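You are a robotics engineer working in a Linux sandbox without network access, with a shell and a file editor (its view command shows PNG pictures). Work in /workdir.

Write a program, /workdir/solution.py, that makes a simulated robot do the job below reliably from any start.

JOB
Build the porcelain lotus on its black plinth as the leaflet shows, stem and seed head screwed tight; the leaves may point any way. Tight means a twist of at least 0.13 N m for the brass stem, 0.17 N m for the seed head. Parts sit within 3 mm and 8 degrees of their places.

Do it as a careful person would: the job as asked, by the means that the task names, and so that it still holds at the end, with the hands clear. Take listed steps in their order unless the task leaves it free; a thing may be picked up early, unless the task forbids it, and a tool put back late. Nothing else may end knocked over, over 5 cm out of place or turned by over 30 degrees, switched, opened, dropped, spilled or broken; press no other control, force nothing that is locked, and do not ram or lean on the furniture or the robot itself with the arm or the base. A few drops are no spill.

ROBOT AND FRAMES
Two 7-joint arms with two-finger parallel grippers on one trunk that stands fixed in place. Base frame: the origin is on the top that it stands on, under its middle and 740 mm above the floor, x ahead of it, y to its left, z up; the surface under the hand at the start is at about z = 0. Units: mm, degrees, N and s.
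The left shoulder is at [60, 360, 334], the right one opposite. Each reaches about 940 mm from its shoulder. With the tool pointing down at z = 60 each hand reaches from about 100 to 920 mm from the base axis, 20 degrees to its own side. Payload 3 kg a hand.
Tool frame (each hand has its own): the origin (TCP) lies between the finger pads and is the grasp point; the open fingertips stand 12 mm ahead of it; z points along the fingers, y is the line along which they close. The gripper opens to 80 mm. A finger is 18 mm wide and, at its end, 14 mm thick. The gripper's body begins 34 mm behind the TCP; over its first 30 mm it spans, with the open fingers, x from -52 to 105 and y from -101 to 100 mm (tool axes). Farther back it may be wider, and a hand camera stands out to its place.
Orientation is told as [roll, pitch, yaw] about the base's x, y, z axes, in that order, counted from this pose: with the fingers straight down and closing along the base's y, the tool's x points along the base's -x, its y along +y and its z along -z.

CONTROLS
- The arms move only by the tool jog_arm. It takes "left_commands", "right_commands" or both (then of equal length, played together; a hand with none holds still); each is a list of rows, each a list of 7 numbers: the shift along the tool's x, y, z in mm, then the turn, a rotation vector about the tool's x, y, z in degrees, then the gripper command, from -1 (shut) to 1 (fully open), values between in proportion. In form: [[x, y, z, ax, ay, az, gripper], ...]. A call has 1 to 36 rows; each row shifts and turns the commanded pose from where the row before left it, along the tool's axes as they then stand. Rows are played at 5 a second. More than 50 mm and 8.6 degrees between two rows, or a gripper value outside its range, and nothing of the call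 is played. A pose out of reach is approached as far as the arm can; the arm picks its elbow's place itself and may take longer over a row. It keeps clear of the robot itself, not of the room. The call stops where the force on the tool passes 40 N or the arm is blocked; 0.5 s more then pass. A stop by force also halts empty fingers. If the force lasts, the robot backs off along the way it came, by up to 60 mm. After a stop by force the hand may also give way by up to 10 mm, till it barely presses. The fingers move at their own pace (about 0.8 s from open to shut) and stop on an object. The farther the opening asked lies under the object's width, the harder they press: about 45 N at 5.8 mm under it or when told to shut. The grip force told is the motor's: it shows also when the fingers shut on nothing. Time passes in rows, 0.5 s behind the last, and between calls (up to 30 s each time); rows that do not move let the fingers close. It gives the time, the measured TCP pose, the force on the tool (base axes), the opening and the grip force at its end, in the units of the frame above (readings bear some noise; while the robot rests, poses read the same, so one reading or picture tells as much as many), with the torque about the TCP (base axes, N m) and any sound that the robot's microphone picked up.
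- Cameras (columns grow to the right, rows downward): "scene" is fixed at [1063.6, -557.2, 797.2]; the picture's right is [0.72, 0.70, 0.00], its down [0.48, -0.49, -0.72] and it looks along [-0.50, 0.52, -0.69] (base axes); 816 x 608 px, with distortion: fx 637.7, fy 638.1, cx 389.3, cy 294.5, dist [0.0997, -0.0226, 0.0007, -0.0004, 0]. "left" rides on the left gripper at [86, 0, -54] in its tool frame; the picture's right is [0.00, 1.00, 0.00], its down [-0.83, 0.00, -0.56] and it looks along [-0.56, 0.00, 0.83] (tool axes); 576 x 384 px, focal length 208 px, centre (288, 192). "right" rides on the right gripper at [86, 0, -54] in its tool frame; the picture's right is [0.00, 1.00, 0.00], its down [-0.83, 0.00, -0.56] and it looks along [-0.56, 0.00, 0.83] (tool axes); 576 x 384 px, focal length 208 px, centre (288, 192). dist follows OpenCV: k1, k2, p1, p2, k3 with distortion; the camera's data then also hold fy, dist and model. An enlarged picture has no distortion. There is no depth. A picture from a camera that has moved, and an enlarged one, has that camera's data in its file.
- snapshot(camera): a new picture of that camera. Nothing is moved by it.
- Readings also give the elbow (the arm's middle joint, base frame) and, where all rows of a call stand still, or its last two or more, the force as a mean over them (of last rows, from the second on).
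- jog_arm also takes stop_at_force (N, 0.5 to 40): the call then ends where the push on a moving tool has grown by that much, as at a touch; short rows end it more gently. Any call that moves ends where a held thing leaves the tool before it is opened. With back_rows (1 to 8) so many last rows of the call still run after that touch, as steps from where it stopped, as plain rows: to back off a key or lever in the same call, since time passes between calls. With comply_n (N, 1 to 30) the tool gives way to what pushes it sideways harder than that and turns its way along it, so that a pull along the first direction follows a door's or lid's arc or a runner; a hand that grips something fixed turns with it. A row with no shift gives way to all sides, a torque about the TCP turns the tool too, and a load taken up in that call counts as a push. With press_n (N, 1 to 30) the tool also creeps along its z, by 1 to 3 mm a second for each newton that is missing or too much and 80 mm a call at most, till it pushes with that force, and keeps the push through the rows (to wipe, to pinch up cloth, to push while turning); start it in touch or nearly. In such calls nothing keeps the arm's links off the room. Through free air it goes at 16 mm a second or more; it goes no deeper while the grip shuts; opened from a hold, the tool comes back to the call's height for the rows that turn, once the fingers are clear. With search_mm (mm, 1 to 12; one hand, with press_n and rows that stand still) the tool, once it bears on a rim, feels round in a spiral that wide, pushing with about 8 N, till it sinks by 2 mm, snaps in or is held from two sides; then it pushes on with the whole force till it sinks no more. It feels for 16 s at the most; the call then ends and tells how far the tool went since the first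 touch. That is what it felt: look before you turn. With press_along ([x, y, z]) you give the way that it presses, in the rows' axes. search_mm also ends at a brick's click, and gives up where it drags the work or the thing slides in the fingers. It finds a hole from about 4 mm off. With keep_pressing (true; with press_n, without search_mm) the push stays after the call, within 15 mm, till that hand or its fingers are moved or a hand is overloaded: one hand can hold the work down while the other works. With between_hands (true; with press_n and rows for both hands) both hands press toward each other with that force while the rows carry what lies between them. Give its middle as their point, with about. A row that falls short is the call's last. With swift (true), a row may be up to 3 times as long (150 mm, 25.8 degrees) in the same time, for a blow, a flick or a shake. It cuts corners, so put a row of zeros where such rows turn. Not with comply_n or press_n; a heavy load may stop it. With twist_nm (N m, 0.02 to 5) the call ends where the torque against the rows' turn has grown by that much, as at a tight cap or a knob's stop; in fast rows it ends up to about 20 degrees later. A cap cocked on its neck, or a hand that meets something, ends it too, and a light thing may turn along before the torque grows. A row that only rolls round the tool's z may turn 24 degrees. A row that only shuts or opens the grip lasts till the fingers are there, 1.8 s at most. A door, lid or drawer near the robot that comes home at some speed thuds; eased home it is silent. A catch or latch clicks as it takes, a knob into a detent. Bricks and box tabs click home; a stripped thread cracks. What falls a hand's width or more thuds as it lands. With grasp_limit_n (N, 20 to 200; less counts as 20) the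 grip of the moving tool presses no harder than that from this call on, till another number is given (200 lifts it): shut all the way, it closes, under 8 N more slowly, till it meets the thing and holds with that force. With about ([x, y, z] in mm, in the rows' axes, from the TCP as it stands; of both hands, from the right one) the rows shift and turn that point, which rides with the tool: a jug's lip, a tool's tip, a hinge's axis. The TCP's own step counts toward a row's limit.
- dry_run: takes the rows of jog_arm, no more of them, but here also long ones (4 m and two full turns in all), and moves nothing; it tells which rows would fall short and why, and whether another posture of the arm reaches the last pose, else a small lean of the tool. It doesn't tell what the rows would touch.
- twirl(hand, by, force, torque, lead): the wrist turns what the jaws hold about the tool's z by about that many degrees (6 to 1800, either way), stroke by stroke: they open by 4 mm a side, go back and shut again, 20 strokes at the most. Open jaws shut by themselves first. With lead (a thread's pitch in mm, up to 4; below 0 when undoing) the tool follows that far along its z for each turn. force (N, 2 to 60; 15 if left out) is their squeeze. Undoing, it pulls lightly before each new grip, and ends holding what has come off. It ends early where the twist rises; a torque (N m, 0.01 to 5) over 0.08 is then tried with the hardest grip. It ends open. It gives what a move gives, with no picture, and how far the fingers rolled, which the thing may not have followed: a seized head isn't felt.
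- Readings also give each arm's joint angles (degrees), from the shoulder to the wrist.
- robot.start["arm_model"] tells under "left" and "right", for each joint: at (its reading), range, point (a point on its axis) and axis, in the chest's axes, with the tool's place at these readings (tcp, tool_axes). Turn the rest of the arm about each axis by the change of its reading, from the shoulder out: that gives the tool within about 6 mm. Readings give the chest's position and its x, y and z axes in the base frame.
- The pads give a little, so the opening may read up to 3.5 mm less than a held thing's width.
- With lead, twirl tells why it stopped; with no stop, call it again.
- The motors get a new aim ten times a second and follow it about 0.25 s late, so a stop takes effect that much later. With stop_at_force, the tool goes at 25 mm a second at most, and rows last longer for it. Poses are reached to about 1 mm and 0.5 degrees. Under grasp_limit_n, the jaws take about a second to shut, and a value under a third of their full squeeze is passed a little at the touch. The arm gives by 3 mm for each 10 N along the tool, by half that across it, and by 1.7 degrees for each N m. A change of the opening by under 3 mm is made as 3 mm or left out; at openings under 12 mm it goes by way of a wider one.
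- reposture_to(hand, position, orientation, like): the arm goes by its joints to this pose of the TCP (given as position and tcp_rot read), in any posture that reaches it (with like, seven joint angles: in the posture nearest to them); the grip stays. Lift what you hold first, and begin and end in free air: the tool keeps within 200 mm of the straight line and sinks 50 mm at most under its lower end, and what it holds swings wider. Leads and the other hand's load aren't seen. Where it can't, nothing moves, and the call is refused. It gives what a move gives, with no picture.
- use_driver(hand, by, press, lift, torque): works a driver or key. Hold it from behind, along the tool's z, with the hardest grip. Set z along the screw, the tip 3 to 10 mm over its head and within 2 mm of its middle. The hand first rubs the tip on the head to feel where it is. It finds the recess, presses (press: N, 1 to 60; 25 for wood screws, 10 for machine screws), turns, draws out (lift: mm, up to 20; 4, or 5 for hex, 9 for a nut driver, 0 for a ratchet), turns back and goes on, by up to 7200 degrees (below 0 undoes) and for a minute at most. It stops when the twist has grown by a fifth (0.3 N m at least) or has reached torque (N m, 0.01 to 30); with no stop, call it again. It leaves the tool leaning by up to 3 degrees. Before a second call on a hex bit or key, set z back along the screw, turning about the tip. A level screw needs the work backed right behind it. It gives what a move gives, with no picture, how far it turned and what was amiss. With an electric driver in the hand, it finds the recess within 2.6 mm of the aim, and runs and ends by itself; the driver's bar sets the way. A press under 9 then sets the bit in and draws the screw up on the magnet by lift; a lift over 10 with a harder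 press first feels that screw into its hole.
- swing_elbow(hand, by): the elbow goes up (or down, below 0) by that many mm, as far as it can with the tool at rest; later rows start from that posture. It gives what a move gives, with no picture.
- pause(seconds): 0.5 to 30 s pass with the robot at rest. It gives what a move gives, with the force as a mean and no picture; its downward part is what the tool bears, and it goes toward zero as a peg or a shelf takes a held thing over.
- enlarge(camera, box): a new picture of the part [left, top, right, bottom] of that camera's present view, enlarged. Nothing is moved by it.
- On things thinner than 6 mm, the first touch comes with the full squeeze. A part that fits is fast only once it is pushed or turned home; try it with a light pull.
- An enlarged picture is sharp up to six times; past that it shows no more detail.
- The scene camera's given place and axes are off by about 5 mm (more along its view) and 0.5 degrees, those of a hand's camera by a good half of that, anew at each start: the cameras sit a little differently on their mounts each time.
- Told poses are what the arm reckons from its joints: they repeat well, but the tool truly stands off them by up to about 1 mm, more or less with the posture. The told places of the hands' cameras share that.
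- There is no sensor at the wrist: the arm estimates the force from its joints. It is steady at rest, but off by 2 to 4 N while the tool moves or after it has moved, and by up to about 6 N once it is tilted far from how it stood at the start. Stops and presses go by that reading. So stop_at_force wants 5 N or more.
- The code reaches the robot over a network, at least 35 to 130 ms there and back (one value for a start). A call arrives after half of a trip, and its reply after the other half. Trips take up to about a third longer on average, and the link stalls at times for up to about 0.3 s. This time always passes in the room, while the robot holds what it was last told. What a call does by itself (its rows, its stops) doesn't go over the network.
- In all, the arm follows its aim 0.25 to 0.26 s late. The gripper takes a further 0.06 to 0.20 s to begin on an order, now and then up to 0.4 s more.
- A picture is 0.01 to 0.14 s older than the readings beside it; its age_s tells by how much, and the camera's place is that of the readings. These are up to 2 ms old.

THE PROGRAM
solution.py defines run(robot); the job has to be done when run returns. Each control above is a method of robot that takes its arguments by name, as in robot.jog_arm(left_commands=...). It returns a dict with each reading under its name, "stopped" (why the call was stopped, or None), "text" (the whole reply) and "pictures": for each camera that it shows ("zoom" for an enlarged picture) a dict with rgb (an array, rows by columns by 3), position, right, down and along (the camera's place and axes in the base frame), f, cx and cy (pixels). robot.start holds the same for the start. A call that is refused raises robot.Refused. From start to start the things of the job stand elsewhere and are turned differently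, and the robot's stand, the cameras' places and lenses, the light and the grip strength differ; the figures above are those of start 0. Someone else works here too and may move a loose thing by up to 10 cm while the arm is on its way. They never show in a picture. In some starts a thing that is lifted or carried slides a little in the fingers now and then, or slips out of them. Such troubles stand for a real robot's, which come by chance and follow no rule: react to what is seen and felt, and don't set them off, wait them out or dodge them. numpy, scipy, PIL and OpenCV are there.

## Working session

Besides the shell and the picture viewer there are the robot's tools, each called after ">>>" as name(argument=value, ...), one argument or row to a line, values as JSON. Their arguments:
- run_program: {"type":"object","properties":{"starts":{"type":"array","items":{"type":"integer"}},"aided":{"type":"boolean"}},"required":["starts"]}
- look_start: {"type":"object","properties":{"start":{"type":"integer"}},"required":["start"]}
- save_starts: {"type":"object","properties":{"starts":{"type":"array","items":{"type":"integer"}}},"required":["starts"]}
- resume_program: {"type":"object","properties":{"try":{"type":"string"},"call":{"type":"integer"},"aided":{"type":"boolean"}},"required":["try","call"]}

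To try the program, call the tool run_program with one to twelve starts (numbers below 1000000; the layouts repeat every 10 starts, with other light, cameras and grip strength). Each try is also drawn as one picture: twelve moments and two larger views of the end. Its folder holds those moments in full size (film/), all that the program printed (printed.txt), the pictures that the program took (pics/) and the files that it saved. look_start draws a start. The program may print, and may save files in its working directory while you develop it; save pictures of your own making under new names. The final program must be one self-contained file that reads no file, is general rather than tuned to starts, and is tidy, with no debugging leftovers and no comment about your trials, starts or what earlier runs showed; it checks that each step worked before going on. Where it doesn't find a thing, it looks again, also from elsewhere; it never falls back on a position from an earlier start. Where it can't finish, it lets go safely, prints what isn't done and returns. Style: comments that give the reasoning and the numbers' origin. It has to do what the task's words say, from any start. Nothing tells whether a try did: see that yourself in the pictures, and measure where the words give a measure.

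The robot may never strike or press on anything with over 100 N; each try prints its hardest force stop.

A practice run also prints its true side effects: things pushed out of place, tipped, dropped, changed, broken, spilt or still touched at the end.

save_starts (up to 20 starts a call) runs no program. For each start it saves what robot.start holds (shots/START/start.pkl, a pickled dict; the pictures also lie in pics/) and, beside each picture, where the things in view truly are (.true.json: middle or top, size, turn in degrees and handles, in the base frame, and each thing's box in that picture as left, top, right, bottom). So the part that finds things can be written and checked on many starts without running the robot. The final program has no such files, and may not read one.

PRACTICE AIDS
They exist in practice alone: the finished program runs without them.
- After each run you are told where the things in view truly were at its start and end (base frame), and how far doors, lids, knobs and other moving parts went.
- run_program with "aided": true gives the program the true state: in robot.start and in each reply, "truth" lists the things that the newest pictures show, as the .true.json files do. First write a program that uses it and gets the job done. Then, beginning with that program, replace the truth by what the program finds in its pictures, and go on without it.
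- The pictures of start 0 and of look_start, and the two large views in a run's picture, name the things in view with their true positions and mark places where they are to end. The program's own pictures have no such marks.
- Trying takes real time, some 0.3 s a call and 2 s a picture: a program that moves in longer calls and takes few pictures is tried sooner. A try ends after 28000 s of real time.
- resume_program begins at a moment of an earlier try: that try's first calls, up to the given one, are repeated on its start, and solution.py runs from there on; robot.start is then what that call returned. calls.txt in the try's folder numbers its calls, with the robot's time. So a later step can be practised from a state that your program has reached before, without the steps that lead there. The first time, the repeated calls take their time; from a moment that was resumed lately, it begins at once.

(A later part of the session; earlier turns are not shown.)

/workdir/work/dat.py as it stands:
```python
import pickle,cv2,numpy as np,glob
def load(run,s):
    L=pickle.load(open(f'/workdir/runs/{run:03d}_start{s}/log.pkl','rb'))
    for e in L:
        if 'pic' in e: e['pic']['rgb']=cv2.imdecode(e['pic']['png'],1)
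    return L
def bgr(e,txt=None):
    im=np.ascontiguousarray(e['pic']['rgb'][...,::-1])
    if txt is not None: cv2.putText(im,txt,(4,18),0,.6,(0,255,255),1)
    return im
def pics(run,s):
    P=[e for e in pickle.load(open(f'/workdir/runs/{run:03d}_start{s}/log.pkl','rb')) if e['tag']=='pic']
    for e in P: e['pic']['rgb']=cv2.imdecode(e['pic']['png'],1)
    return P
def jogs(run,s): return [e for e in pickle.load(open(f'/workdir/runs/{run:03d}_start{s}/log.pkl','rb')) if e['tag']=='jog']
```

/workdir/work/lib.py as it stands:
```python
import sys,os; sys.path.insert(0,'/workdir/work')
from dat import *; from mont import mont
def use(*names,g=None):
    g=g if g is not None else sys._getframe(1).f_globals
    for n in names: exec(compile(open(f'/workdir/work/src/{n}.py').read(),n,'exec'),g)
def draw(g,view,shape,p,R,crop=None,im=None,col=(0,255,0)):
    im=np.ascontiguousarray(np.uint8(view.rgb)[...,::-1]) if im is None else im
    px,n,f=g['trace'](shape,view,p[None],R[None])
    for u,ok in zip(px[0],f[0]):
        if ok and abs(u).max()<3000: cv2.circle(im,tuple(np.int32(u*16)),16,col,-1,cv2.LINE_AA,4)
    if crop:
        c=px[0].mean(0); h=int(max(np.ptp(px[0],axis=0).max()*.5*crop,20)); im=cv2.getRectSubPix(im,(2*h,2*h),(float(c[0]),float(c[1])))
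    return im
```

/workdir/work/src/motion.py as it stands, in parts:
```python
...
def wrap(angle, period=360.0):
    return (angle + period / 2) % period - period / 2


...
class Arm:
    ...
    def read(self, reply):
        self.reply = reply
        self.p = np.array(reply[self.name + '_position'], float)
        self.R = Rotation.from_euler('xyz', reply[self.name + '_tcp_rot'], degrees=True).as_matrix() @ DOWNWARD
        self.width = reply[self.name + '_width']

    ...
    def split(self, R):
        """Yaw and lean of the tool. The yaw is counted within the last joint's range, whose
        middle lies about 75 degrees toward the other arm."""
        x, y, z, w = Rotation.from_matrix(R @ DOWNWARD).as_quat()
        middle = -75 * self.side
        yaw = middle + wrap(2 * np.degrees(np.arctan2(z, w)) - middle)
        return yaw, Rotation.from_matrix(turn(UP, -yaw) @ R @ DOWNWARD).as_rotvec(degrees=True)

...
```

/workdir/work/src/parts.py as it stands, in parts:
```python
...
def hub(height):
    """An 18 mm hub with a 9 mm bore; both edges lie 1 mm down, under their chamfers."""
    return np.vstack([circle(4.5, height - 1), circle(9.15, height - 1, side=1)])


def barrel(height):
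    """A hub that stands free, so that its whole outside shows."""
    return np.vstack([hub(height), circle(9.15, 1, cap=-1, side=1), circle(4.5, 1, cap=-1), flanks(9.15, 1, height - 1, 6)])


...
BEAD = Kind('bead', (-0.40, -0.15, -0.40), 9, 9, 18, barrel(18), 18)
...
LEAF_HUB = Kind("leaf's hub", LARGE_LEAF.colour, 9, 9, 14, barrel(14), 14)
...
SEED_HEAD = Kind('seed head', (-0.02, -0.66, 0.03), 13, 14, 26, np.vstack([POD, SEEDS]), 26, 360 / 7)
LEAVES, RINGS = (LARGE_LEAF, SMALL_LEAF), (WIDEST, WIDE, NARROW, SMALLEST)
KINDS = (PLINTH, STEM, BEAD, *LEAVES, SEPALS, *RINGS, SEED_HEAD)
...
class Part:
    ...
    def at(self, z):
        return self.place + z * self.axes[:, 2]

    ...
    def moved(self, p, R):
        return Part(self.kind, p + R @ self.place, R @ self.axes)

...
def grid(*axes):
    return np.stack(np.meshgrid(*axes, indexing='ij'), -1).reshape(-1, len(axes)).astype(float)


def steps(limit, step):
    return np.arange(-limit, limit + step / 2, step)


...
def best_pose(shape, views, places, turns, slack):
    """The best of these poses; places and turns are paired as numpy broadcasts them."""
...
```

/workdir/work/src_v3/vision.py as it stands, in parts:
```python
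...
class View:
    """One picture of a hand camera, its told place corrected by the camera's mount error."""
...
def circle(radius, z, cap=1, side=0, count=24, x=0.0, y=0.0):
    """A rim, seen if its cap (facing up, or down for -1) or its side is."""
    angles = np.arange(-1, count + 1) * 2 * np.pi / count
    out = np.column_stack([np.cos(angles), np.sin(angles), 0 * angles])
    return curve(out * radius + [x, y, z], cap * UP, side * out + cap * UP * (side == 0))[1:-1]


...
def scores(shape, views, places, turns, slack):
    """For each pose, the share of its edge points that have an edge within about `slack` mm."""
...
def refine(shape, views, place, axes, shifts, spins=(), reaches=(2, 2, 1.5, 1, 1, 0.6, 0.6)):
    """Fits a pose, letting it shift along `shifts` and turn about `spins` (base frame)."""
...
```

View /workdir/work/a.png

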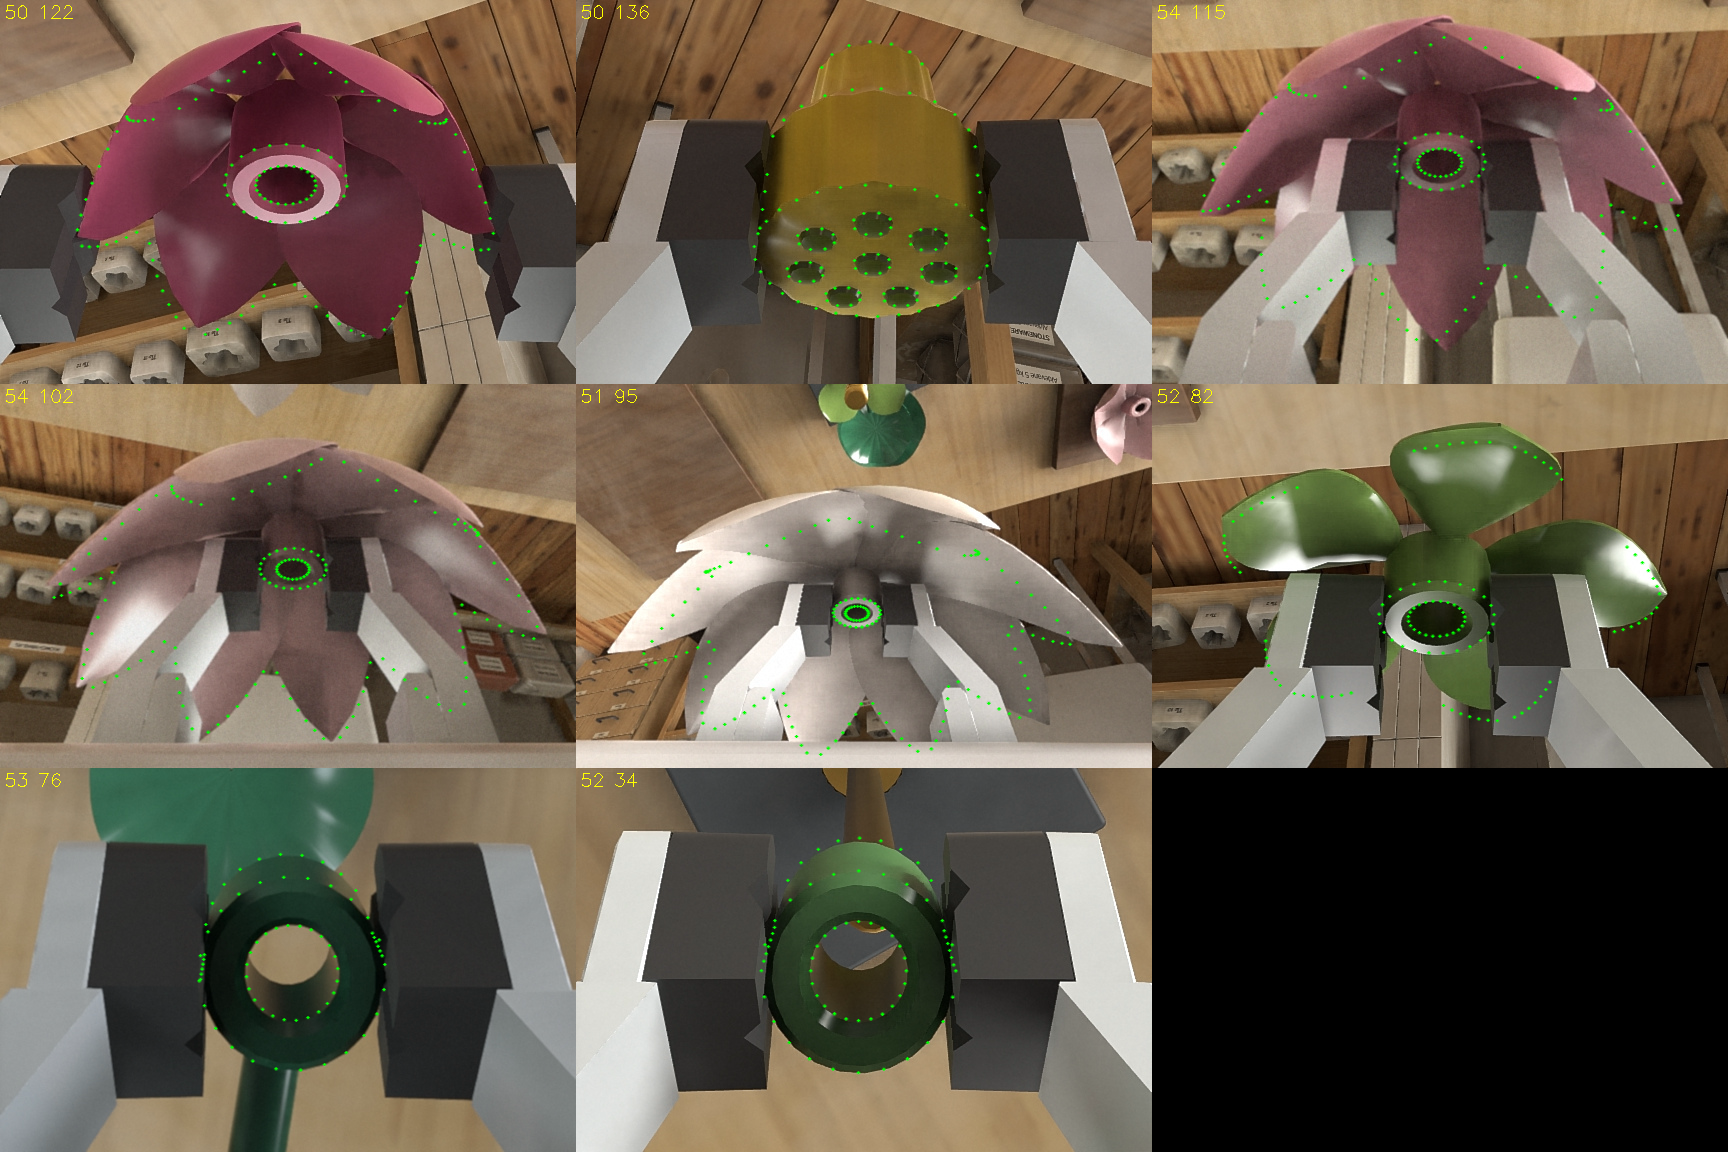

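```bash
cd /workdir/work; cat > t_h5.py <<'E'
from lib import *
use('motion','vision','parts','hand')
from collections import defaultdict
np.set_printoptions(suppress=True, precision=1, linewidth=220)
D=pickle.load(open('hand.pkl','rb')); K={k.name:k for k in KINDS}
NAMES = {'bead': 'bead', 'large leaf': 'large', 'small leaf': 'small lotus', 'sepal ring': 'sepal', 'widest ring': 'widest','wide ring': 'wide p', 'narrow ring': 'narrow', 'smallest ring': 'smallest', 'seed head': 'seed'}
def flat(h): return np.vstack([circle(5.8,h),circle(8.0,h)])
def core(kind,fl):
    if kind is SEED_HEAD: return kind.shape
    h=kind.height; s=barrel(h) if kind in (BEAD,LEAF_HUB) else hub(h)
    return np.vstack([s,flat(h)]) if fl else s
res=defaultdict(list)
for e in D:
    if not e['first']: continue
    e['pic']['rgb']=cv2.imdecode(e['pic']['png'],1); v=View(e['pic'],e['mount']); p,R=e['p'],e['R']
    kind=K[e['picked'][0]]; was=Part(LEAF_HUB if kind in LEAVES else kind,*e['picked'][1:]).moved(p,R)
    T=min([t for t in e['truth'] if NAMES[kind.name] in t['name']],key=lambda t:np.linalg.norm(t['centre']-p))
    row=[e['s'],e['n'],min(T['tilt'],180-T['tilt'])-was.tilt]
    for fl in (0,1):
        sh=core(was.kind,fl); sl=grid(steps(7.5,.75),[0],steps(7.5,1.5))@R.T
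        pl,ax=refine(sh,[v],*best_pose(sh,[v],was.place+sl,was.axes[None],.8),R.T[::2],was.axes[:,2] if kind is SEED_HEAD else (),(1,1,.6,.6,.4))
        s0=scores(sh,[v],pl[None],ax[None],.3)[0]
        pl2,ax2=refine(sh,[v],pl,ax,R.T[::2],R[:,1],(1,1,.6,.6,.4)); s1=scores(sh,[v],pl2[None],ax2[None],.3)[0]
        d=(pl-was.place)@R; row+=[d[0],d[2],s0,np.degrees(np.cross(ax[:,2],ax2[:,2])@R[:,1]),s1-s0]
    res[was.kind.name].append(row); del e['pic']['rgb']
for k,r in res.items():
    r=np.array(r); print(k,len(r)); print('  true swing',[(int(a[0]),int(a[1]),round(a[2])) for a in r if abs(a[2])>2.5])
    for o in (3,8):
        print('  dx %.1f+-%.1f dz %.1f+-%.1f score %.2f min %.2f swing %.1f+-%.1f max %.0f gain max %.2f'%(r[:,o].mean(),r[:,o].std(),r[:,o+1].mean(),r[:,o+1].std(),r[:,o+2].mean(),r[:,o+2].min(),r[:,o+3].mean(),r[:,o+3].std(),abs(r[:,o+3]).max(),r[:,o+4].max()), [(int(a[0]),int(a[1]),round(a[o],1),round(a[o+1],1)) for a in r if np.hypot(a[o],a[o+1])>3])
E
python3 t_h5.py
```

```text
bead 46
  true swing []
  dx -0.1+-0.4 dz -0.4+-0.5 score 0.65 min 0.58 swing -0.5+-0.3 max 2 gain max 0.02 []
  dx -0.0+-0.4 dz -0.5+-0.5 score 0.59 min 0.51 swing -0.3+-0.3 max 2 gain max 0.01 []
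leaf's hub 36
  true swing [(42, 55, 5), (44, 42, 3), (53, 49, 4), (53, 56, 3), (55, 49, 3), (59, 42, 8), (59, 62, 3)]
  dx -0.1+-0.6 dz -0.6+-0.5 score 0.63 min 0.43 swing 0.1+-1.7 max 5 gain max 0.12 [(59, 42, np.float64(2.7), np.float64(-2.3))]
  dx -0.1+-0.8 dz -0.6+-0.5 score 0.55 min 0.45 swing 0.5+-2.0 max 8 gain max 0.10 [(59, 42, np.float64(-4.1), np.float64(0.9))]
sepal ring 15
  true swing []
  dx -2.4+-4.5 dz 0.9+-3.1 score 0.55 min 0.44 swing -0.5+-0.8 max 2 gain max 0.05 [(48, 112, np.float64(-10.1), np.float64(5.3)), (50, 82, np.float64(-12.9), np.float64(6.9)), (52, 82, np.float64(-10.4), np.float64(6.3)), (55, 106, np.float64(2.2), np.float64(-2.6)), (56, 87, np.float64(-1.9), np.float64(5.2))]
  dx -2.1+-3.1 dz 0.8+-2.4 score 0.61 min 0.49 swing 0.3+-0.6 max 1 gain max 0.02 [(48, 112, np.float64(-10.1), np.float64(5.6)), (52, 82, np.float64(-9.5), np.float64(5.9)), (56, 87, np.float64(-1.5), np.float64(4.9))]
widest ring 15
  true swing [(40, 100, 45)]
  dx -6.7+-5.7 dz 4.2+-3.4 score 0.65 min 0.14 swing -0.3+-1.1 max 2 gain max 0.01 [(40, 100, np.float64(8.5), np.float64(5.6)), (40, 109, np.float64(-11.8), np.float64(11.0)), (42, 85, np.float64(-5.1), np.float64(1.5)), (43, 85, np.float64(-11.8), np.float64(5.7)), (48, 122, np.float64(-11.7), np.float64(10.7)), (50, 92, np.float64(-10.5), np.float64(5.0)), (51, 95, np.float64(-11.5), np.float64(5.4)), (52, 92, np.float64(-7.5), np.float64(3.8)), (54, 92, np.float64(-3.8), np.float64(1.0)), (55, 116, np.float64(-11.1), np.float64(5.2)), (57, 107, np.float64(-3.7), np.float64(0.5)), (58, 92, np.float64(-8.9), np.float64(4.1)), (59, 92, np.float64(-10.4), np.float64(4.3))]
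  dx -3.4+-3.3 dz 2.3+-3.0 score 0.64 min 0.12 swing -0.7+-1.6 max 3 gain max 0.01 [(40, 100, np.float64(5.8), np.float64(9.1)), (40, 109, np.float64(-3.4), np.float64(5.5)), (42, 85, np.float64(-3.8), np.float64(0.6)), (43, 85, np.float64(-8.4), np.float64(4.0)), (48, 122, np.float64(-7.3), np.float64(8.0)), (51, 95, np.float64(-3.9), np.float64(0.9)), (55, 116, np.float64(-5.0), np.float64(1.7)), (57, 107, np.float64(-3.4), np.float64(0.4)), (58, 92, np.float64(-8.0), np.float64(3.8)), (59, 92, np.float64(-4.4), np.float64(1.2))]
wide ring 13
  true swing []
  dx -3.8+-3.5 dz 0.9+-2.0 score 0.55 min 0.48 swing -0.4+-0.8 max 2 gain max 0.03 [(40, 119, np.float64(-12.1), np.float64(5.0)), (42, 95, np.float64(-3.0), np.float64(0.1)), (43, 95, np.float64(-4.1), np.float64(1.8)), (51, 105, np.float64(-11.5), np.float64(5.6))]
  dx -2.1+-0.9 dz -0.1+-0.6 score 0.55 min 0.47 swing 0.7+-0.7 max 2 gain max 0.04 [(40, 119, np.float64(-3.2), np.float64(-0.3)), (43, 95, np.float64(-2.9), np.float64(0.9)), (51, 105, np.float64(-4.0), np.float64(1.1))]
narrow ring 13
  true swing []
  dx -6.4+-4.8 dz 2.7+-2.5 score 0.58 min 0.53 swing -0.0+-0.9 max 2 gain max 0.03 [(40, 129, np.float64(-11.1), np.float64(4.7)), (42, 105, np.float64(-9.0), np.float64(4.1)), (44, 112, np.float64(-9.6), np.float64(4.6)), (52, 112, np.float64(-5.4), np.float64(1.8)), (55, 136, np.float64(-12.1), np.float64(6.0)), (57, 127, np.float64(-12.0), np.float64(5.4)), (58, 121, np.float64(-9.7), np.float64(4.5)), (59, 112, np.float64(-10.3), np.float64(4.4))]
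  dx -2.2+-2.1 dz 0.1+-1.3 score 0.67 min 0.57 swing -0.5+-1.1 max 3 gain max 0.09 [(55, 136, np.float64(-7.5), np.float64(3.1)), (58, 121, np.float64(-6.1), np.float64(2.4))]
smallest ring 12
  true swing []
  dx -0.8+-3.0 dz -0.5+-2.0 score 0.85 min 0.61 swing -0.6+-0.4 max 1 gain max 0.01 [(50, 122, np.float64(-10.8), np.float64(6.1))]
  dx 0.1+-0.4 dz -1.1+-0.3 score 0.85 min 0.79 swing -0.3+-0.3 max 1 gain max 0.01 []
seed head 7
  true swing []
  dx 0.3+-0.4 dz -0.7+-0.3 score 0.64 min 0.60 swing -0.7+-0.3 max 1 gain max 0.03 []
  dx 0.3+-0.4 dz -0.7+-0.3 score 0.64 min 0.60 swing -0.7+-0.3 max 1 gain max 0.03 []
```

```bash
cd /workdir/work; cat > st_slip.py <<'E'
import sys,glob,re
from dat import *
np.set_printoptions(suppress=True, precision=0, linewidth=220)
for d in sorted(glob.glob('../runs/0*_start*/log.pkl')):
    run,s=map(int,re.search(r'(\d+)_start(\d+)',d).groups())
    if run<int(sys.argv[1]): continue
    L=pickle.load(open(d,'rb')); t0=None; step=None; n=0; path=0
    for i,e in enumerate(L):
        if e['tag']=='pic': step=e.get('step'); continue
        if e['tag']!='jog': continue
        h=e['hand']; r=e['r']; p=np.array(r[h+'_position'])
        if e['ctx']=='pick_up' and 'grasp_limit_n' in e['opts']: t0,p0,h0,path,last=e['clock'],p,h,0,p; n+=1; continue
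        if t0 and h==h0:
            path+=np.linalg.norm(p-last); last=p
            if e['rows'][0][6]>-.99: t0=None
            elif r[h+'_width']<3 or 'left the tool' in (r['stopped'] or ''):
                nxt=[x for x in L[i:] if x['tag']=='pic'][:1]
                key={'stem':'brass','large leaf':'large','small leaf':'small lotus','wide ring':'wide p','smallest ring':'smallest'}.get(step[1],step[1].split()[0])
                T=[(t['centre'],t['tilt']) for x in [x for x in L[i:] if x['tag']=='pic'][:6] for t in (x['truth'] or []) if key in t['name']][-1:]
                print(run,s,step,'pick',n,e['ctx'],f"{e['clock']-t0:.1f}s path {path:.0f} from",p0,'at',p,T); t0=None
E
python3 st_slip.py 16
```

```text
18 40 (0, 'stem') pick 1 pick_up 2.2s path 90 from [ 402. -236.  165.] at [ 402. -236.  255.] [([507.0, -115.0, 8.0], 93)]
19 40 (7, 'widest ring') pick 8 approach 5.5s path 644 from [371. 352.  30.] at [520. -40. 255.] [([605.0, -62.0, 22.0], 0)]
19 48 (7, 'widest ring') pick 8 put_back 10.4s path 692 from [423. 381.  31.] at [436.   7. 250.] []
20 52 (9, 'narrow ring') pick 10 approach 8.5s path 682 from [631. 414.  33.] at [466.  37. 246.] [([476.0, 37.0, 221.0], 35)]
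20 58 (9, 'narrow ring') pick 10 pick_up 2.5s path 156 from [660. 382.  33.] at [660. 382. 189.] [([656.0, 385.0, 26.0], 0)]
```

```bash
cd /workdir/work; for s in 53 55 58 54 56; do echo "--- $s"; grep -E "inspect [0-9.]+ (sepal|wide|narrow|smallest)|turn_ring|TURN_RING|fit_plinth" ../runs/020_start$s/log.txt | awk '/fit_plinth/{match($0,/yaw [-0-9.]+/);py=substr($0,RSTART,RLENGTH);match($0,/TRUE.*/);pt=substr($0,RSTART,RLENGTH);next} /inspect/{print $0, "| plinth", py, pt; next}{print}' | sed 's/ax \[[^]]*\]//; s/stopped in row 1 ([a-z]* hand): the force on the tool changed//; s/TRUE \[[^]]*\]/T/g' | cut -c1-170; done
```

```text
--- 53
[ 881.4]   #124 inspect 0.60 sepal ring [461.67 -14.38 128.51]  yaw 20.5 T yaw -124.0 tilt 4 | plinth yaw 87.4 T yaw 87.0 tilt 0
[ 887.5]    jog turn_ring right  [] [] [482.5, -39.1, 143.5] [1.2, 3.6, 0.9] 26.8
[ 891.2]   TURN_RING sepal ring 4.2
[ 893.5]   #125 inspect 0.57 sepal ring [461.37 -14.48 128.55]  yaw 23.3 T yaw -121.0 tilt 4 | plinth yaw 87.3 T yaw 87.0 tilt 0
[ 899.5]    jog turn_ring right  [] [] [483.5, -38.4, 143.3] [0.4, 3.6, 2.0] 27.2
[ 903.4]   TURN_RING sepal ring 7.0
[ 905.9]   #126 inspect 0.56 sepal ring [461.2  -14.54 128.8 ]  yaw 26.0 T yaw -119.0 tilt 4 | plinth yaw 87.4 T yaw 87.0 tilt 0
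[ 911.7]    jog turn_ring right  [] [] [484.4, -37.7, 142.7] [0.2, 3.4, 1.2] 27.6
[ 915.8]   TURN_RING sepal ring 9.6
[ 918.2]   #127 inspect 0.58 sepal ring [461.39 -14.63 128.76]  yaw 24.5 T yaw -120.0 tilt 4 | plinth yaw 87.3 T yaw 87.0 tilt 0
[ 924.1]    jog turn_ring right  [] [] [484.4, -37.8, 143.5] [-0.3, 3.0, 3.6] 27.6
[ 928.2]   TURN_RING sepal ring 8.2
[ 930.7]   #128 inspect 0.56 sepal ring [461.34 -14.71 128.67]  yaw 24.9 T yaw -120.0 tilt 4 | plinth yaw 87.3 T yaw 87.0 tilt 0
[ 936.6]    jog turn_ring right  [] [] [484.3, -38.0, 143.3] [0.4, 4.7, 3.2] 27.2
[ 940.6]   TURN_RING sepal ring 8.5
[ 943.0]   #129 inspect 0.58 sepal ring [461.41 -14.73 128.52]  yaw 23.2 T yaw -121.0 tilt 4 | plinth yaw 87.3 T yaw 87.0 tilt 0
--- 55
[ 791.6]   #109 inspect 0.60 sepal ring [464.89 -11.73 128.77]  yaw 15.4 T yaw -56.0 tilt 4 | plinth yaw 88.5 T yaw 89.0 tilt 0
[ 829.1]   #119 inspect 0.47 widest ring [464.57 -11.42 137.93]  yaw 2.9 T yaw -134.0 tilt 4 | plinth yaw 88.5 T yaw 89.0 tilt 0
[ 871.8]   #129 inspect 0.58 wide ring [465.1  -10.75 154.66]  yaw 24.8 T yaw 115.0 tilt 4 | plinth yaw 88.6 T yaw 89.0 tilt 0
[ 909.5]   #139 inspect 0.39 narrow ring [464.78 -11.15 168.12]  yaw 43.5 T yaw 144.0 tilt 4 | plinth yaw 88.5 T yaw 89.0 tilt 0
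[ 944.3]   #149 inspect 0.46 smallest ring [465.32 -10.89 186.87]  yaw 11.2 T yaw 66.0 tilt 4 | plinth yaw 88.5 T yaw 89.0 tilt 0
[ 950.4]    jog turn_ring left   [] [] [472.9, 12.1, 216.2] [2.5, 0.9, 0.3] 12.6
[ 953.8]   TURN_RING smallest ring 6.7
[ 956.4]   #150 inspect 0.52 smallest ring [465.92 -11.3  184.89]  yaw 10.4 T yaw 70.0 tilt 4 | plinth yaw 88.6 T yaw 89.0 tilt 0
[ 962.4]    jog turn_ring left   [] [] [473.5, 11.9, 215.6] [1.8, 2.1, 0.9] 12.6
[ 965.9]   TURN_RING smallest ring 5.8
[ 968.4]   #151 inspect 0.52 smallest ring [465.54 -11.51 185.13]  yaw 10.7 T yaw 70.0 tilt 4 | plinth yaw 88.5 T yaw 89.0 tilt 0
[ 974.3]    jog turn_ring left   [] [] [473.1, 12.6, 217.8] [1.6, 0.4, 0.1] 12.9
[ 977.7]   TURN_RING smallest ring 6.2
[ 980.5]   #152 inspect 0.54 smallest ring [465.28 -11.15 185.94]  yaw 12.3 T yaw 74.0 tilt 4 | plinth yaw 88.6 T yaw 89.0 tilt 0
[ 986.3]    jog turn_ring left   [] [] [472.3, 12.8, 215.7] [1.8, 1.3, 1.5] 12.2
[ 989.7]   TURN_RING smallest ring 7.7
[ 992.3]   #153 inspect 0.54 smallest ring [465.51 -11.15 185.39]  yaw 12.7 T yaw 72.0 tilt 4 | plinth yaw 88.6 T yaw 89.0 tilt 0
[ 998.1]    jog turn_ring left   [] [] [472.8, 14.0, 216.1] [2.0, 1.6, -0.2] 12.9
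[1001.7]   TURN_RING smallest ring 8.2
[1004.2]   #154 inspect 0.53 smallest ring [465.34 -11.34 185.57]  yaw 13.2 T yaw 74.0 tilt 4 | plinth yaw 88.5 T yaw 89.0 tilt 0
--- 58
[ 479.5]   #85 inspect 0.57 sepal ring [471.87 -13.04 129.25]  yaw 15.2 T yaw 88.0 tilt 4 | plinth yaw 86.7 T yaw 87.0 tilt 0
[ 518.0]   #95 inspect 0.64 widest ring [470.87 -15.32 138.91]  yaw -0.7 T yaw 89.0 tilt 4 | plinth yaw 87.1 T yaw 87.0 tilt 0
[ 555.3]   #105 inspect 0.64 wide ring [470.87 -14.71 154.45]  yaw 23.3 T yaw 113.0 tilt 4 | plinth yaw 86.6 T yaw 87.0 tilt 0
[ 582.5]   #112 inspect 0.23 narrow ring [471.23 -14.6  166.2 ]  yaw 42.7 T yaw -177.0 tilt 0 | plinth yaw 86.9 T yaw 87.0 tilt 0
[ 586.4]   #113 inspect 0.21 narrow ring [472.94 -13.17 196.41]  yaw 32.5 T yaw -177.0 tilt 0 | plinth yaw 86.6 T yaw 87.0 tilt 0
[ 590.2]   #114 inspect 0.64 wide ring [470.91 -15.08 153.87]  yaw 23.3 T yaw 113.0 tilt 4 | plinth yaw 87.1 T yaw 87.0 tilt 0
[ 630.3]   #124 inspect 0.48 narrow ring [471.58 -14.87 171.44]  yaw 35.6 T yaw 142.0 tilt 4 | plinth yaw 86.5 T yaw 87.0 tilt 0
[ 638.2]    jog turn_ring left   [] [] [470.8, 22.9, 204.4] [0.1, 1.7, 2.7] 18.8
[ 641.9]   TURN_RING narrow ring -4.5
[ 645.1]   #125 inspect 0.51 narrow ring [470.96 -16.19 168.93]  yaw 43.3 T yaw 146.0 tilt 4 | plinth yaw 87.0 T yaw 87.0 tilt 0
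[ 679.9]   #135 inspect 0.49 smallest ring [470.28 -15.62 186.43]  yaw 9.7 T yaw -177.0 tilt 4 | plinth yaw 86.9 T yaw 87.0 tilt 0
[ 686.0]    jog turn_ring left   [] [] [478.9, 8.4, 217.6] [0.3, 1.2, 1.6] 12.8
[ 689.6]   TURN_RING smallest ring 6.8
[ 692.2]   #136 inspect 0.58 smallest ring [470.32 -16.   184.77]  yaw 10.5 T yaw -170.0 tilt 4 | plinth yaw 86.9 T yaw 87.0 tilt 0
[ 698.1]    jog turn_ring left   [] [] [478.8, 7.8, 216.7] [0.5, 0.5, 0.6] 12.0
[ 701.6]   TURN_RING smallest ring 7.7
[ 704.2]   #137 inspect 0.53 smallest ring [470.54 -16.04 184.93]  yaw 8.5 T yaw -172.0 tilt 4 | plinth yaw 87.0 T yaw 87.0 tilt 0
[ 710.3]    jog turn_ring left   [] [] [480.2, 8.4, 216.8] [0.3, 0.7, 2.3] 12.6
[ 713.9]   TURN_RING smallest ring 5.5
[ 716.5]   #138 inspect 0.49 smallest ring [470.34 -15.84 186.88]  yaw 14.0 T yaw -172.0 tilt 4 | plinth yaw 86.9 T yaw 87.0 tilt 0
[ 722.8]    jog turn_ring left   [] [] [478.1, 7.7, 216.5] [1.1, 1.0, 1.2] 12.2
[ 726.5]   TURN_RING smallest ring 11.0
[ 729.1]   #139 inspect 0.51 smallest ring [470.95 -15.91 183.98]  yaw 9.5 T yaw -171.0 tilt 4 | plinth yaw 87.0 T yaw 87.0 tilt 0
[ 735.2]    jog turn_ring left   [] [] [479.1, 7.5, 216.3] [0.5, 1.2, 1.5] 12.4
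[ 738.8]   TURN_RING smallest ring 6.6
[ 741.4]   #140 inspect 0.46 smallest ring [470.93 -16.15 183.39]  yaw 9.6 T yaw -171.0 tilt 4 | plinth yaw 86.9 T yaw 87.0 tilt 0
--- 54
[ 440.7]   #85 inspect 0.61 sepal ring [472.98  -6.81 127.05]  yaw 21.7 T yaw -49.0 tilt 4 | plinth yaw -0.3 T yaw 90.0 tilt 0
[ 481.5]   #95 inspect 0.66 widest ring [469.57 -11.18 140.06]  yaw 4.9 T yaw -41.0 tilt 4 | plinth yaw -0.2 T yaw 90.0 tilt 0
[ 610.2]   #108 inspect 0.70 wide ring [470.96 -12.2  153.86]  yaw 25.4 T yaw 115.0 tilt 4 | plinth yaw -0.2 T yaw 90.0 tilt 0
[ 666.7]   #118 inspect 0.60 narrow ring [470.26 -11.35 169.13]  yaw 48.1 T yaw 100.0 tilt 4 | plinth yaw -0.3 T yaw 90.0 tilt 0
[ 674.0]    jog turn_ring left   [] [] [464.6, 24.9, 203.3] [0.1, 1.8, 3.6] 18.3
[ 678.5]   TURN_RING narrow ring 4.8
[ 682.0]   #119 inspect 0.56 narrow ring [470.83 -11.76 170.47]  yaw 43.5 T yaw 97.0 tilt 4 | plinth yaw -0.2 T yaw 90.0 tilt 0
[ 723.0]   #129 inspect 0.55 smallest ring [469.93 -12.39 184.54]  yaw 5.4 T yaw 65.0 tilt 4 | plinth yaw -0.3 T yaw 90.0 tilt 0
--- 56
[ 434.4]   #90 inspect 0.59 sepal ring [468.29  41.27 127.02]  yaw 18.2 T yaw -54.0 tilt 4 | plinth yaw -1.9 T yaw 88.0 tilt 0
[ 456.5]   #96 inspect 0.20 widest ring [469.46  39.97 134.  ]  yaw 21.7 T yaw -151.0 tilt 21 | plinth yaw 88.1 T yaw 88.0 tilt 0
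[ 460.1]   #97 inspect 0.19 widest ring [470.64  41.4  197.1 ]  yaw 3.3 T yaw -151.0 tilt 21 | plinth yaw 88.1 T yaw 88.0 tilt 0
[ 463.9]   #98 inspect 0.60 sepal ring [468.42  39.67 126.89]  yaw 18.4 T yaw -54.0 tilt 4 | plinth yaw 88.2 T yaw 88.0 tilt 0
[ 508.2]   #108 inspect 0.61 widest ring [469.23  38.85 138.96]  yaw 42.1 T yaw -138.0 tilt 4 | plinth yaw 88.1 T yaw 88.0 tilt 0
[ 518.7]   TURN_RING widest ring -4.0
[ 521.9]   #109 inspect 0.59 widest ring [469.27  38.72 138.93]  yaw 2.6 T yaw -132.0 tilt 4 | plinth yaw 88.1 T yaw 88.0 tilt 0
[ 559.1]   #120 inspect 0.73 wide ring [469.19  38.81 153.52]  yaw 24.1 T yaw 114.0 tilt 4 | plinth yaw 88.2 T yaw 88.0 tilt 0
[ 594.8]   #131 inspect 0.62 narrow ring [469.26  38.69 168.38]  yaw 41.6 T yaw 93.0 tilt 4 | plinth yaw 88.1 T yaw 88.0 tilt 0
[ 628.4]   #141 inspect 0.54 smallest ring [468.59  39.18 184.33]  yaw 3.4 T yaw 63.0 tilt 4 | plinth yaw -1.9 T yaw 88.0 tilt 0
```

```bash
cd /workdir/work; cat > st_yaw.py <<'E'
import re,sys,numpy as np
W={'sepal_ring':(0,72),'widest_pet':(0,45),'wide_petal':(22.5,45),'narrow_pet':(0,360/7),'smallest_p':(90,60)}
def errs(l):
    d={m[0]:float(m[2]) for m in re.findall(r'(\w+):(-?\d+)/(-?\d+)/(\d+)',l) if float(m[1])>100 or m[0]=='lotus_plin'}
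    return np.array([((d[k]-d['lotus_plin']-o+p/2)%p-p/2) if k in d else np.nan for k,(o,p) in W.items()]),d.get('brass_stem',np.nan)-d['lotus_plin'],d.get('seed_head',np.nan)-d.get('brass_stem',np.nan)
np.set_printoptions(suppress=True,precision=0,linewidth=200)
run=int(sys.argv[1])
for s in sys.argv[2:]:
    L=open(f'../runs/{run:03d}_start{s}/log.txt').read().split('\n')
    i=[k for k,l in enumerate(L) if '== 11' in l]
    if not i: continue
    A=[l for l in L[:i[0]] if 'ALL' in l][-1]; B=[l for l in L[i[0]:] if 'ALL' in l]
    if not B: continue
    a,b=errs(A),errs(B[-1]); print(s,'placed',a[0],'end',b[0],'drag',a[0]-b[0],'stem',a[1]%360,b[1]%360,'head',b[2]%360,'strokes',sum('stroke' in l for l in B))
E
python3 st_yaw.py 20 50 51 54 56 57 59; python3 st_yaw.py 19 43; for s in 51 54 57 59; do echo $s; sed -n '/== 11/,$p' ../runs/020_start$s/log.txt | grep -E "turn |ALL stroke|hold " | sed 's/ALL stroke \(lotus_plin[^ ]*\).*\(smallest_p[^ ]*\) \(brass[^ ]*\) \(seed[^ ]*\).*/\1 \2 \3 \4/; s/ T \[.*F \[[^]]*\]//; s/\[4.*//' | tr -s ' ' | tr '\n' ' ' | sed 's/lotus_plin://g; s/smallest_p://g; s/brass_stem://g; s/seed_head://g; s/\[ *[0-9.]*\] turn left/\n/g' | tail -7; echo; done
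```

```text
50 placed [0. 1. 2. 5. 7.] end [0. 1. 2. 5. 7.] drag [0. 0. 0. 0. 0.] stem 111.0 111.0 head 161.0 strokes 0
51 placed [3. 4. 4. 4. 7.] end [2. 4. 2. 2. 3.] drag [1. 0. 1. 2. 4.] stem 112.0 112.0 head 354.0 strokes 14
54 placed [5. 4. 2. 7. 5.] end [ 5.  2. -0.  3.  1.] drag [0. 2. 2. 4. 4.] stem 113.0 114.0 head 3.0 strokes 13
56 placed [1. 4. 4. 5. 5.] end [ 3. -4. -4. -3. -3.] drag [-2.  8.  7.  8.  8.] stem 114.0 114.0 head 2.0 strokes 11
57 placed [1. 3. 4. 5. 5.] end [1. 1. 2. 1. 0.] drag [0. 2. 2. 4. 5.] stem 113.0 114.0 head 239.0 strokes 13
59 placed [-1.  5.  6.  6.  7.] end [-3.  2.  0.  1.  1.] drag [2. 3. 5. 5. 6.] stem 114.0 113.0 head 350.0 strokes 13
43 placed [ -1.  -3.  -6. -12.   0.] end [ -2.  -6. -10. -16.  -6.] drag [1. 3. 4. 4. 6.] stem 112.0 112.0 head 302.0 strokes 14
51
 268 23.6 25.7  [ 864.5] 21/91/0 197/66/1 121/-157/0 213/-23/0 
 22 24.3 25.5  [ 871.4] 21/91/0 197/66/1 121/-157/0 213/-43/0 
 180 23.9 26.2  [ 880.9] 21/91/0 197/65/0 121/-157/0 213/-124/0 
 22 23.8 25.7  [ 888.2] 21/91/0 197/65/0 121/-157/0 213/-135/0 
 22 24.1 26.2  [ 895.3] 21/91/0 197/64/0 121/-157/0 213/-155/0 
 180 24.5 26.2  [ 904.6] 21/89/0 197/62/0 121/-159/0 213/-165/0 
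 22 23.9 25.7  [ 911.0] 21/89/0 197/62/0 121/-159/0 213/-165/0 
54
 261 25.6 25.5  [ 877.0] 21/90/0 198/65/2 121/-157/0 214/138/0 
 261 25.4 26.2  [ 889.9] 21/90/0 197/63/1 121/-157/0 213/-2/0 
 22 26.4 25.7  [ 897.9] 21/90/0 197/63/1 121/-157/0 213/-24/0 
 180 22.4 25.7  [ 906.3] 21/89/0 197/62/1 121/-157/0 213/-112/0 
 22 26.5 25.5  [ 914.4] 21/89/0 197/61/0 121/-157/0 213/-132/0 
 180 22.4 26.0  [ 925.1] 21/89/0 197/60/0 121/-157/0 213/-154/0 
 22 23.3 26.2  [ 933.4] 21/89/0 197/60/0 121/-157/0 213/-154/0 
57
 268 25.5 25.9  [1001.8] 21/87/0 197/61/2 121/-160/0 214/-29/0 
 268 22.0 25.9  [1011.8] 21/87/0 197/59/1 121/-160/0 213/-149/0 
 22 29.1 25.5  [1018.5] 21/87/0 197/58/1 121/-160/0 213/-168/0 
 180 23.0 26.0  [1028.6] 21/87/0 197/57/1 121/-160/0 213/117/0 
 22 25.7 25.6  [1035.7] 21/87/0 197/57/0 121/-160/0 213/105/0 
 180 24.1 26.3  [1044.0] 21/87/0 197/57/0 121/-160/0 213/79/0 
 22 24.4 25.8  [1051.3] 21/86/0 197/56/0 121/-160/0 213/79/0 
59
 268 31.6 25.5  [ 741.2] 21/90/0 197/65/2 121/-157/0 214/101/0 
 268 31.7 25.5  [ 753.6] 21/88/0 197/60/1 121/-159/0 213/-50/0 
 22 31.6 25.5  [ 759.2] 21/88/0 197/60/1 121/-159/0 213/-70/0 
 180 31.8 26.2  [ 768.9] 21/85/0 197/56/0 121/-162/0 213/-158/0 
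 22 31.8 25.5  [ 776.1] 21/85/0 197/56/0 121/-162/0 213/-165/0 
 22 31.8 25.8  [ 783.4] 21/85/0 197/56/0 121/-162/0 213/-172/0 
 22 31.5 25.5  [ 790.6] 21/85/0 197/56/0 121/-162/0 213/-172/0 
```

```bash
cd /workdir/work; cat > t_h6.py <<'E'
from lib import *
use('motion','vision','parts','hand')
from collections import defaultdict
np.set_printoptions(suppress=True, precision=1, linewidth=220)
D=pickle.load(open('hand.pkl','rb')); K={k.name:k for k in KINDS}
NAMES = {'sepal ring': 'sepal', 'widest ring': 'widest','wide ring': 'wide p', 'narrow ring': 'narrow', 'smallest ring': 'smallest'}
def flat(h): return np.vstack([circle(5.8,h),circle(8.0,h)])
res=defaultdict(list)
for e in D:
    kind=K[e['picked'][0]]
    if not e['first'] or kind.name not in NAMES: continue
    e['pic']['rgb']=cv2.imdecode(e['pic']['png'],1); v=View(e['pic'],e['mount']); p,R=e['p'],e['R']
    h=Part(kind,*e['picked'][1:]); was=h.moved(p,R); sh=np.vstack([hub(kind.height),flat(kind.height)])
    T=min([t for t in e['truth'] if NAMES[kind.name] in t['name']],key=lambda t:np.linalg.norm(t['centre']-p))
    x0=h.at(kind.height)[0]; row=[e['s'],e['n'],np.degrees(np.arctan2(h.axes[0,2],-h.axes[2,2])),x0,((np.array(T['centre'])-was.at(kind.top/2))@R)[0],((np.array(T['centre'])-was.at(kind.top/2))@R)[2]]
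    for dx in (0,-x0):
        pl,ax=refine(sh,[v],*best_pose(sh,[v],was.place+dx*R[:,0]+np.outer(np.arange(-9,3,.5),was.axes[:,2]),was.axes[None],.6),was.axes[:,2],(),(1,1,.6,.6,.4))
        row+=[(pl-was.place)@was.axes[:,2],scores(sh,[v],pl[None],ax[None],.3)[0]*100]
    res[kind.name].append(row); del e['pic']['rgb']
for k,r in res.items():
    r=np.array(r); print(k)
    for n,c in zip('start pitch x0 true_dx true_dz slide score slide_g score_g'.split(),(0,2,3,4,5,6,7,8,9)): print(f'  {n:8s}',' '.join(f'{v:5.1f}' for v in r[:,c]))
E
python3 t_h6.py
```

```text
sepal ring
  start     40.0  42.0  43.0  44.0  48.0  50.0  51.0  52.0  53.0  54.0  55.0  56.0  57.0  58.0  59.0
  pitch     -0.3  -0.2  -0.1  -0.2   0.4  -0.1  -0.0  -0.1   0.3  -0.3  -0.3   0.3   0.2  -0.0  -0.1
  x0        -0.2  -0.1   0.5   0.1   1.0  -0.4   0.2   0.0   0.3  -0.6  -0.4   0.7   0.0  -0.2  -0.3
  true_dx    3.4   2.2   0.3  -2.3   1.3   2.7   0.1   3.0   0.1   1.5  -1.2  -2.1   1.5   0.7  -2.7
  true_dz    0.2  -0.2   0.3  -0.7   0.4   0.3  -0.1  -0.2   0.6   0.4   0.2   4.2   0.2  -0.5   0.1
  slide      1.3   0.6   1.0   1.0   1.1   1.3   1.1   0.2  -0.0   0.8   0.9  -3.7   0.5   1.0   1.5
  score     60.9  64.9  64.9  64.7  65.5  68.5  61.2  71.1  59.6  59.8  57.3  56.5  57.1  62.1  59.5
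  slide_g    1.5   0.7   0.6   0.9   0.3   1.6   0.9   0.2  -0.2   1.2   1.2  -4.3   0.5   1.2   1.7
  score_g   60.2  64.8  65.3  65.6  65.8  67.4  61.3  71.1  59.8  59.1  56.3  57.6  57.1  61.9  58.4
widest ring
  start     40.0  40.0  42.0  43.0  44.0  48.0  50.0  51.0  52.0  54.0  55.0  56.0  57.0  58.0  59.0
  pitch      0.1   0.3  -0.5   0.1   0.2  -0.3  -0.0   0.2  -0.1  -0.2  -0.0  14.2   0.2   0.2  -0.2
  x0         0.3   0.2   0.1  -0.6   0.4  -0.5   0.4  -0.2  -0.3  -0.5   0.2  -2.0   0.2   0.4  -0.2
  true_dx   -6.5   0.1  -0.5  -0.7   0.2  -0.3   0.1  -1.2  -1.6  -0.1  -0.8   0.8  -1.0  -0.5  -0.9
  true_dz    7.6   4.6  -0.1  -0.7   0.2   4.7   0.5   0.6  -0.4  -0.2   0.0   0.6   0.2  -0.4   0.4
  slide     -2.4  -3.0   2.1   1.3   1.4  -2.7   1.7   1.7   1.9   1.4   1.8   0.8   1.8   1.4   1.6
  score      8.3  82.7  52.0  74.7  52.7  79.2  59.1  80.0  51.0  47.2  76.1  45.6  51.5  77.2  79.4
  slide_g   -2.6  -3.2   2.0   1.7   1.1  -2.3   1.4   1.8   2.1   1.8   1.7   3.2   1.7   1.1   1.7
  score_g    8.3  82.7  52.2  74.6  53.4  78.9  58.8  79.7  50.3  46.1  76.3  48.1  51.4  77.3  79.1
wide ring
  start     40.0  42.0  43.0  44.0  50.0  51.0  52.0  54.0  55.0  56.0  57.0  58.0  59.0
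  pitch      0.2  -0.2   0.0   0.1  -0.2  -0.3  -0.3   0.0   0.3   0.0   0.1   0.0   0.2
  x0         0.8  -0.1  -0.4  -0.9  -0.8   0.5  -0.3  -0.2  -0.0  -1.1   0.3  -0.5  -0.2
  true_dx   -1.4  -0.0   0.0   0.6   0.6  -0.2  -1.7   1.4  -0.9   0.7  -0.5  -0.3  -0.5
  true_dz    0.0  -0.1  -0.0  -0.3  -0.2   0.3  -0.2   0.3  -0.0  -0.1   0.2   0.5   0.1
  slide      2.4   2.1   1.0   1.5   1.2   1.5   2.0   0.8   2.2   1.4   1.6   0.8   1.7
  score     61.8  48.5  47.0  51.4  54.0  79.7  49.9  50.9  46.7  56.1  51.8  56.7  56.5
  slide_g    1.8   2.2   1.3   2.1   1.8   1.2   2.2   1.0   2.2   2.2   1.4   1.2   1.8
  score_g   62.0  48.6  46.3  51.2  53.0  79.8  49.8  50.8  46.7  55.4  52.5  57.2  56.1
narrow ring
  start     40.0  42.0  43.0  44.0  50.0  51.0  52.0  54.0  55.0  56.0  57.0  58.0  59.0
  pitch     -0.1   0.2   0.4   0.1   0.1  -0.2  -0.4  -0.1  -0.1   0.1   0.4  -0.3  -0.1
  x0        -0.5  -0.2   0.3   0.7   0.4   0.3   0.1  -0.2  -0.2  -0.5   0.2  -0.5  -0.1
  true_dx   -1.0   1.9  -0.4   1.1   0.6   1.9   0.5   3.0   1.0   0.3  -1.2   2.0   0.3
  true_dz   -0.1  -0.3  -0.0   0.4   0.2   0.5  -0.5  -0.0   0.0   0.3  -0.1   0.2   0.5
  slide      2.1   2.0   0.4   1.3   1.4   1.4   2.3  -0.7   2.0   1.4   1.6   1.8   1.6
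  score     75.8  63.0  54.0  76.3  58.1  57.5  59.0  59.7  75.4  60.2  72.6  77.3  74.6
  slide_g    2.5   2.2   0.1   0.8   1.1   1.1   2.2  -0.6   2.1   1.8   1.4   2.2   1.7
  score_g   74.8  62.4  54.5  77.2  59.0  57.8  59.2  60.0  75.0  58.8  72.9  76.1  74.6
smallest ring
  start     40.0  42.0  43.0  44.0  50.0  51.0  54.0  55.0  56.0  57.0  58.0  59.0
  pitch      0.1   0.2   0.0   0.3   0.4  -0.1   0.1  -0.2  -0.0  -0.1  -0.0   0.0
  x0        -0.2  -0.2   0.2   0.0   0.5   0.2   0.4   0.5  -0.1   0.4   0.0   0.4
  true_dx    0.3   0.7   0.4   1.1   0.8  -0.1   1.1  -0.0   0.5   0.9   0.4  -0.1
  true_dz    0.1   0.1   0.3   0.7  -0.1   0.3   0.5   0.1  -0.5   0.0   0.4  -0.1
  slide      1.5   1.5   0.7   0.6   0.9   1.1   0.5   1.6   1.2   0.6   0.8   1.0
  score     86.0  81.9  81.3  87.7  88.1  87.2  78.9  84.4  82.6  89.6  84.7  87.3
  slide_g    1.6   1.7   0.6   0.6   0.5   1.0   0.2   1.2   1.3   0.3   0.8   0.7
  score_g   86.1  81.8  81.4  87.7  88.4  87.4  78.7  84.7  82.6  89.1  84.7  87.2
```

```bash
cd /workdir/work; cat > t_h7.py <<'E'
from lib import *
use('motion','vision','parts','hand')
from collections import defaultdict
D=pickle.load(open('hand.pkl','rb')); K={k.name:k for k in KINDS}
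NAMES = {'sepal ring': 'sepal', 'widest ring': 'widest','wide ring': 'wide p', 'narrow ring': 'narrow', 'smallest ring': 'smallest','large leaf': 'large', 'small leaf': 'small lotus','seed head':'seed'}
res=defaultdict(list)
for e in D:
    kind=K[e['picked'][0]]
    if e['first'] or kind.name not in NAMES: continue
    p,R=e['p'],e['R']; was=Part(kind,*e['picked'][1:]).moved(p,R)
    T=min([t for t in e['truth'] if NAMES[kind.name] in t['name']],key=lambda t:np.linalg.norm(t['centre']-p))
    res[kind.name].append(wrap(T['yaw']-was.yaw,kind.period))
for k,r in res.items(): print(f'{k:14s}',' '.join(f'{v:4.1f}' for v in r))
E
python3 t_h7.py
```

```text
large leaf      0.1 -0.0  1.0  0.3  2.9  1.0 -0.2 -0.4 -0.5 -1.0  0.9  1.1  7.2  1.7  1.1  1.8  3.7 -0.3 -0.4  0.8 -0.3
small leaf      0.8  0.9  0.9 -0.0  1.0  0.0 -0.2  1.0  0.2  1.0  0.1  0.4  0.2 -0.1 -0.0  1.2  1.2  0.1  1.0  0.1 -0.1 -0.2  1.1  1.1 -0.1  1.1 -0.0 -0.9 -0.2
sepal ring     -2.3 -1.5 -0.5 -0.0  4.4 -1.7  0.3  1.3  1.2  0.9 -0.3  0.8  0.3  1.1 -0.9
widest ring    -1.2  0.4  0.4  0.6 -12.8  0.3 -0.9  0.2 -0.4 -0.3 -0.4  0.3 -0.7 -0.8
wide ring       0.3 -0.2 -0.2 -0.9 -0.1 -0.4 -0.0 -0.2 -0.6 -0.6  0.0  0.2 -0.3 -0.2 -0.3
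narrow ring    -0.2 -1.2  0.7  3.9  0.1  0.4  6.3 -0.3  1.0 -0.4 -0.2 -1.1
smallest ring   1.1  1.2  1.2  1.7  1.6  1.1  1.7  0.5  0.8  1.4 -1.9  1.5
seed head      -0.5 -0.1 -0.7 -0.2 -0.2 -0.9 -9.8
```

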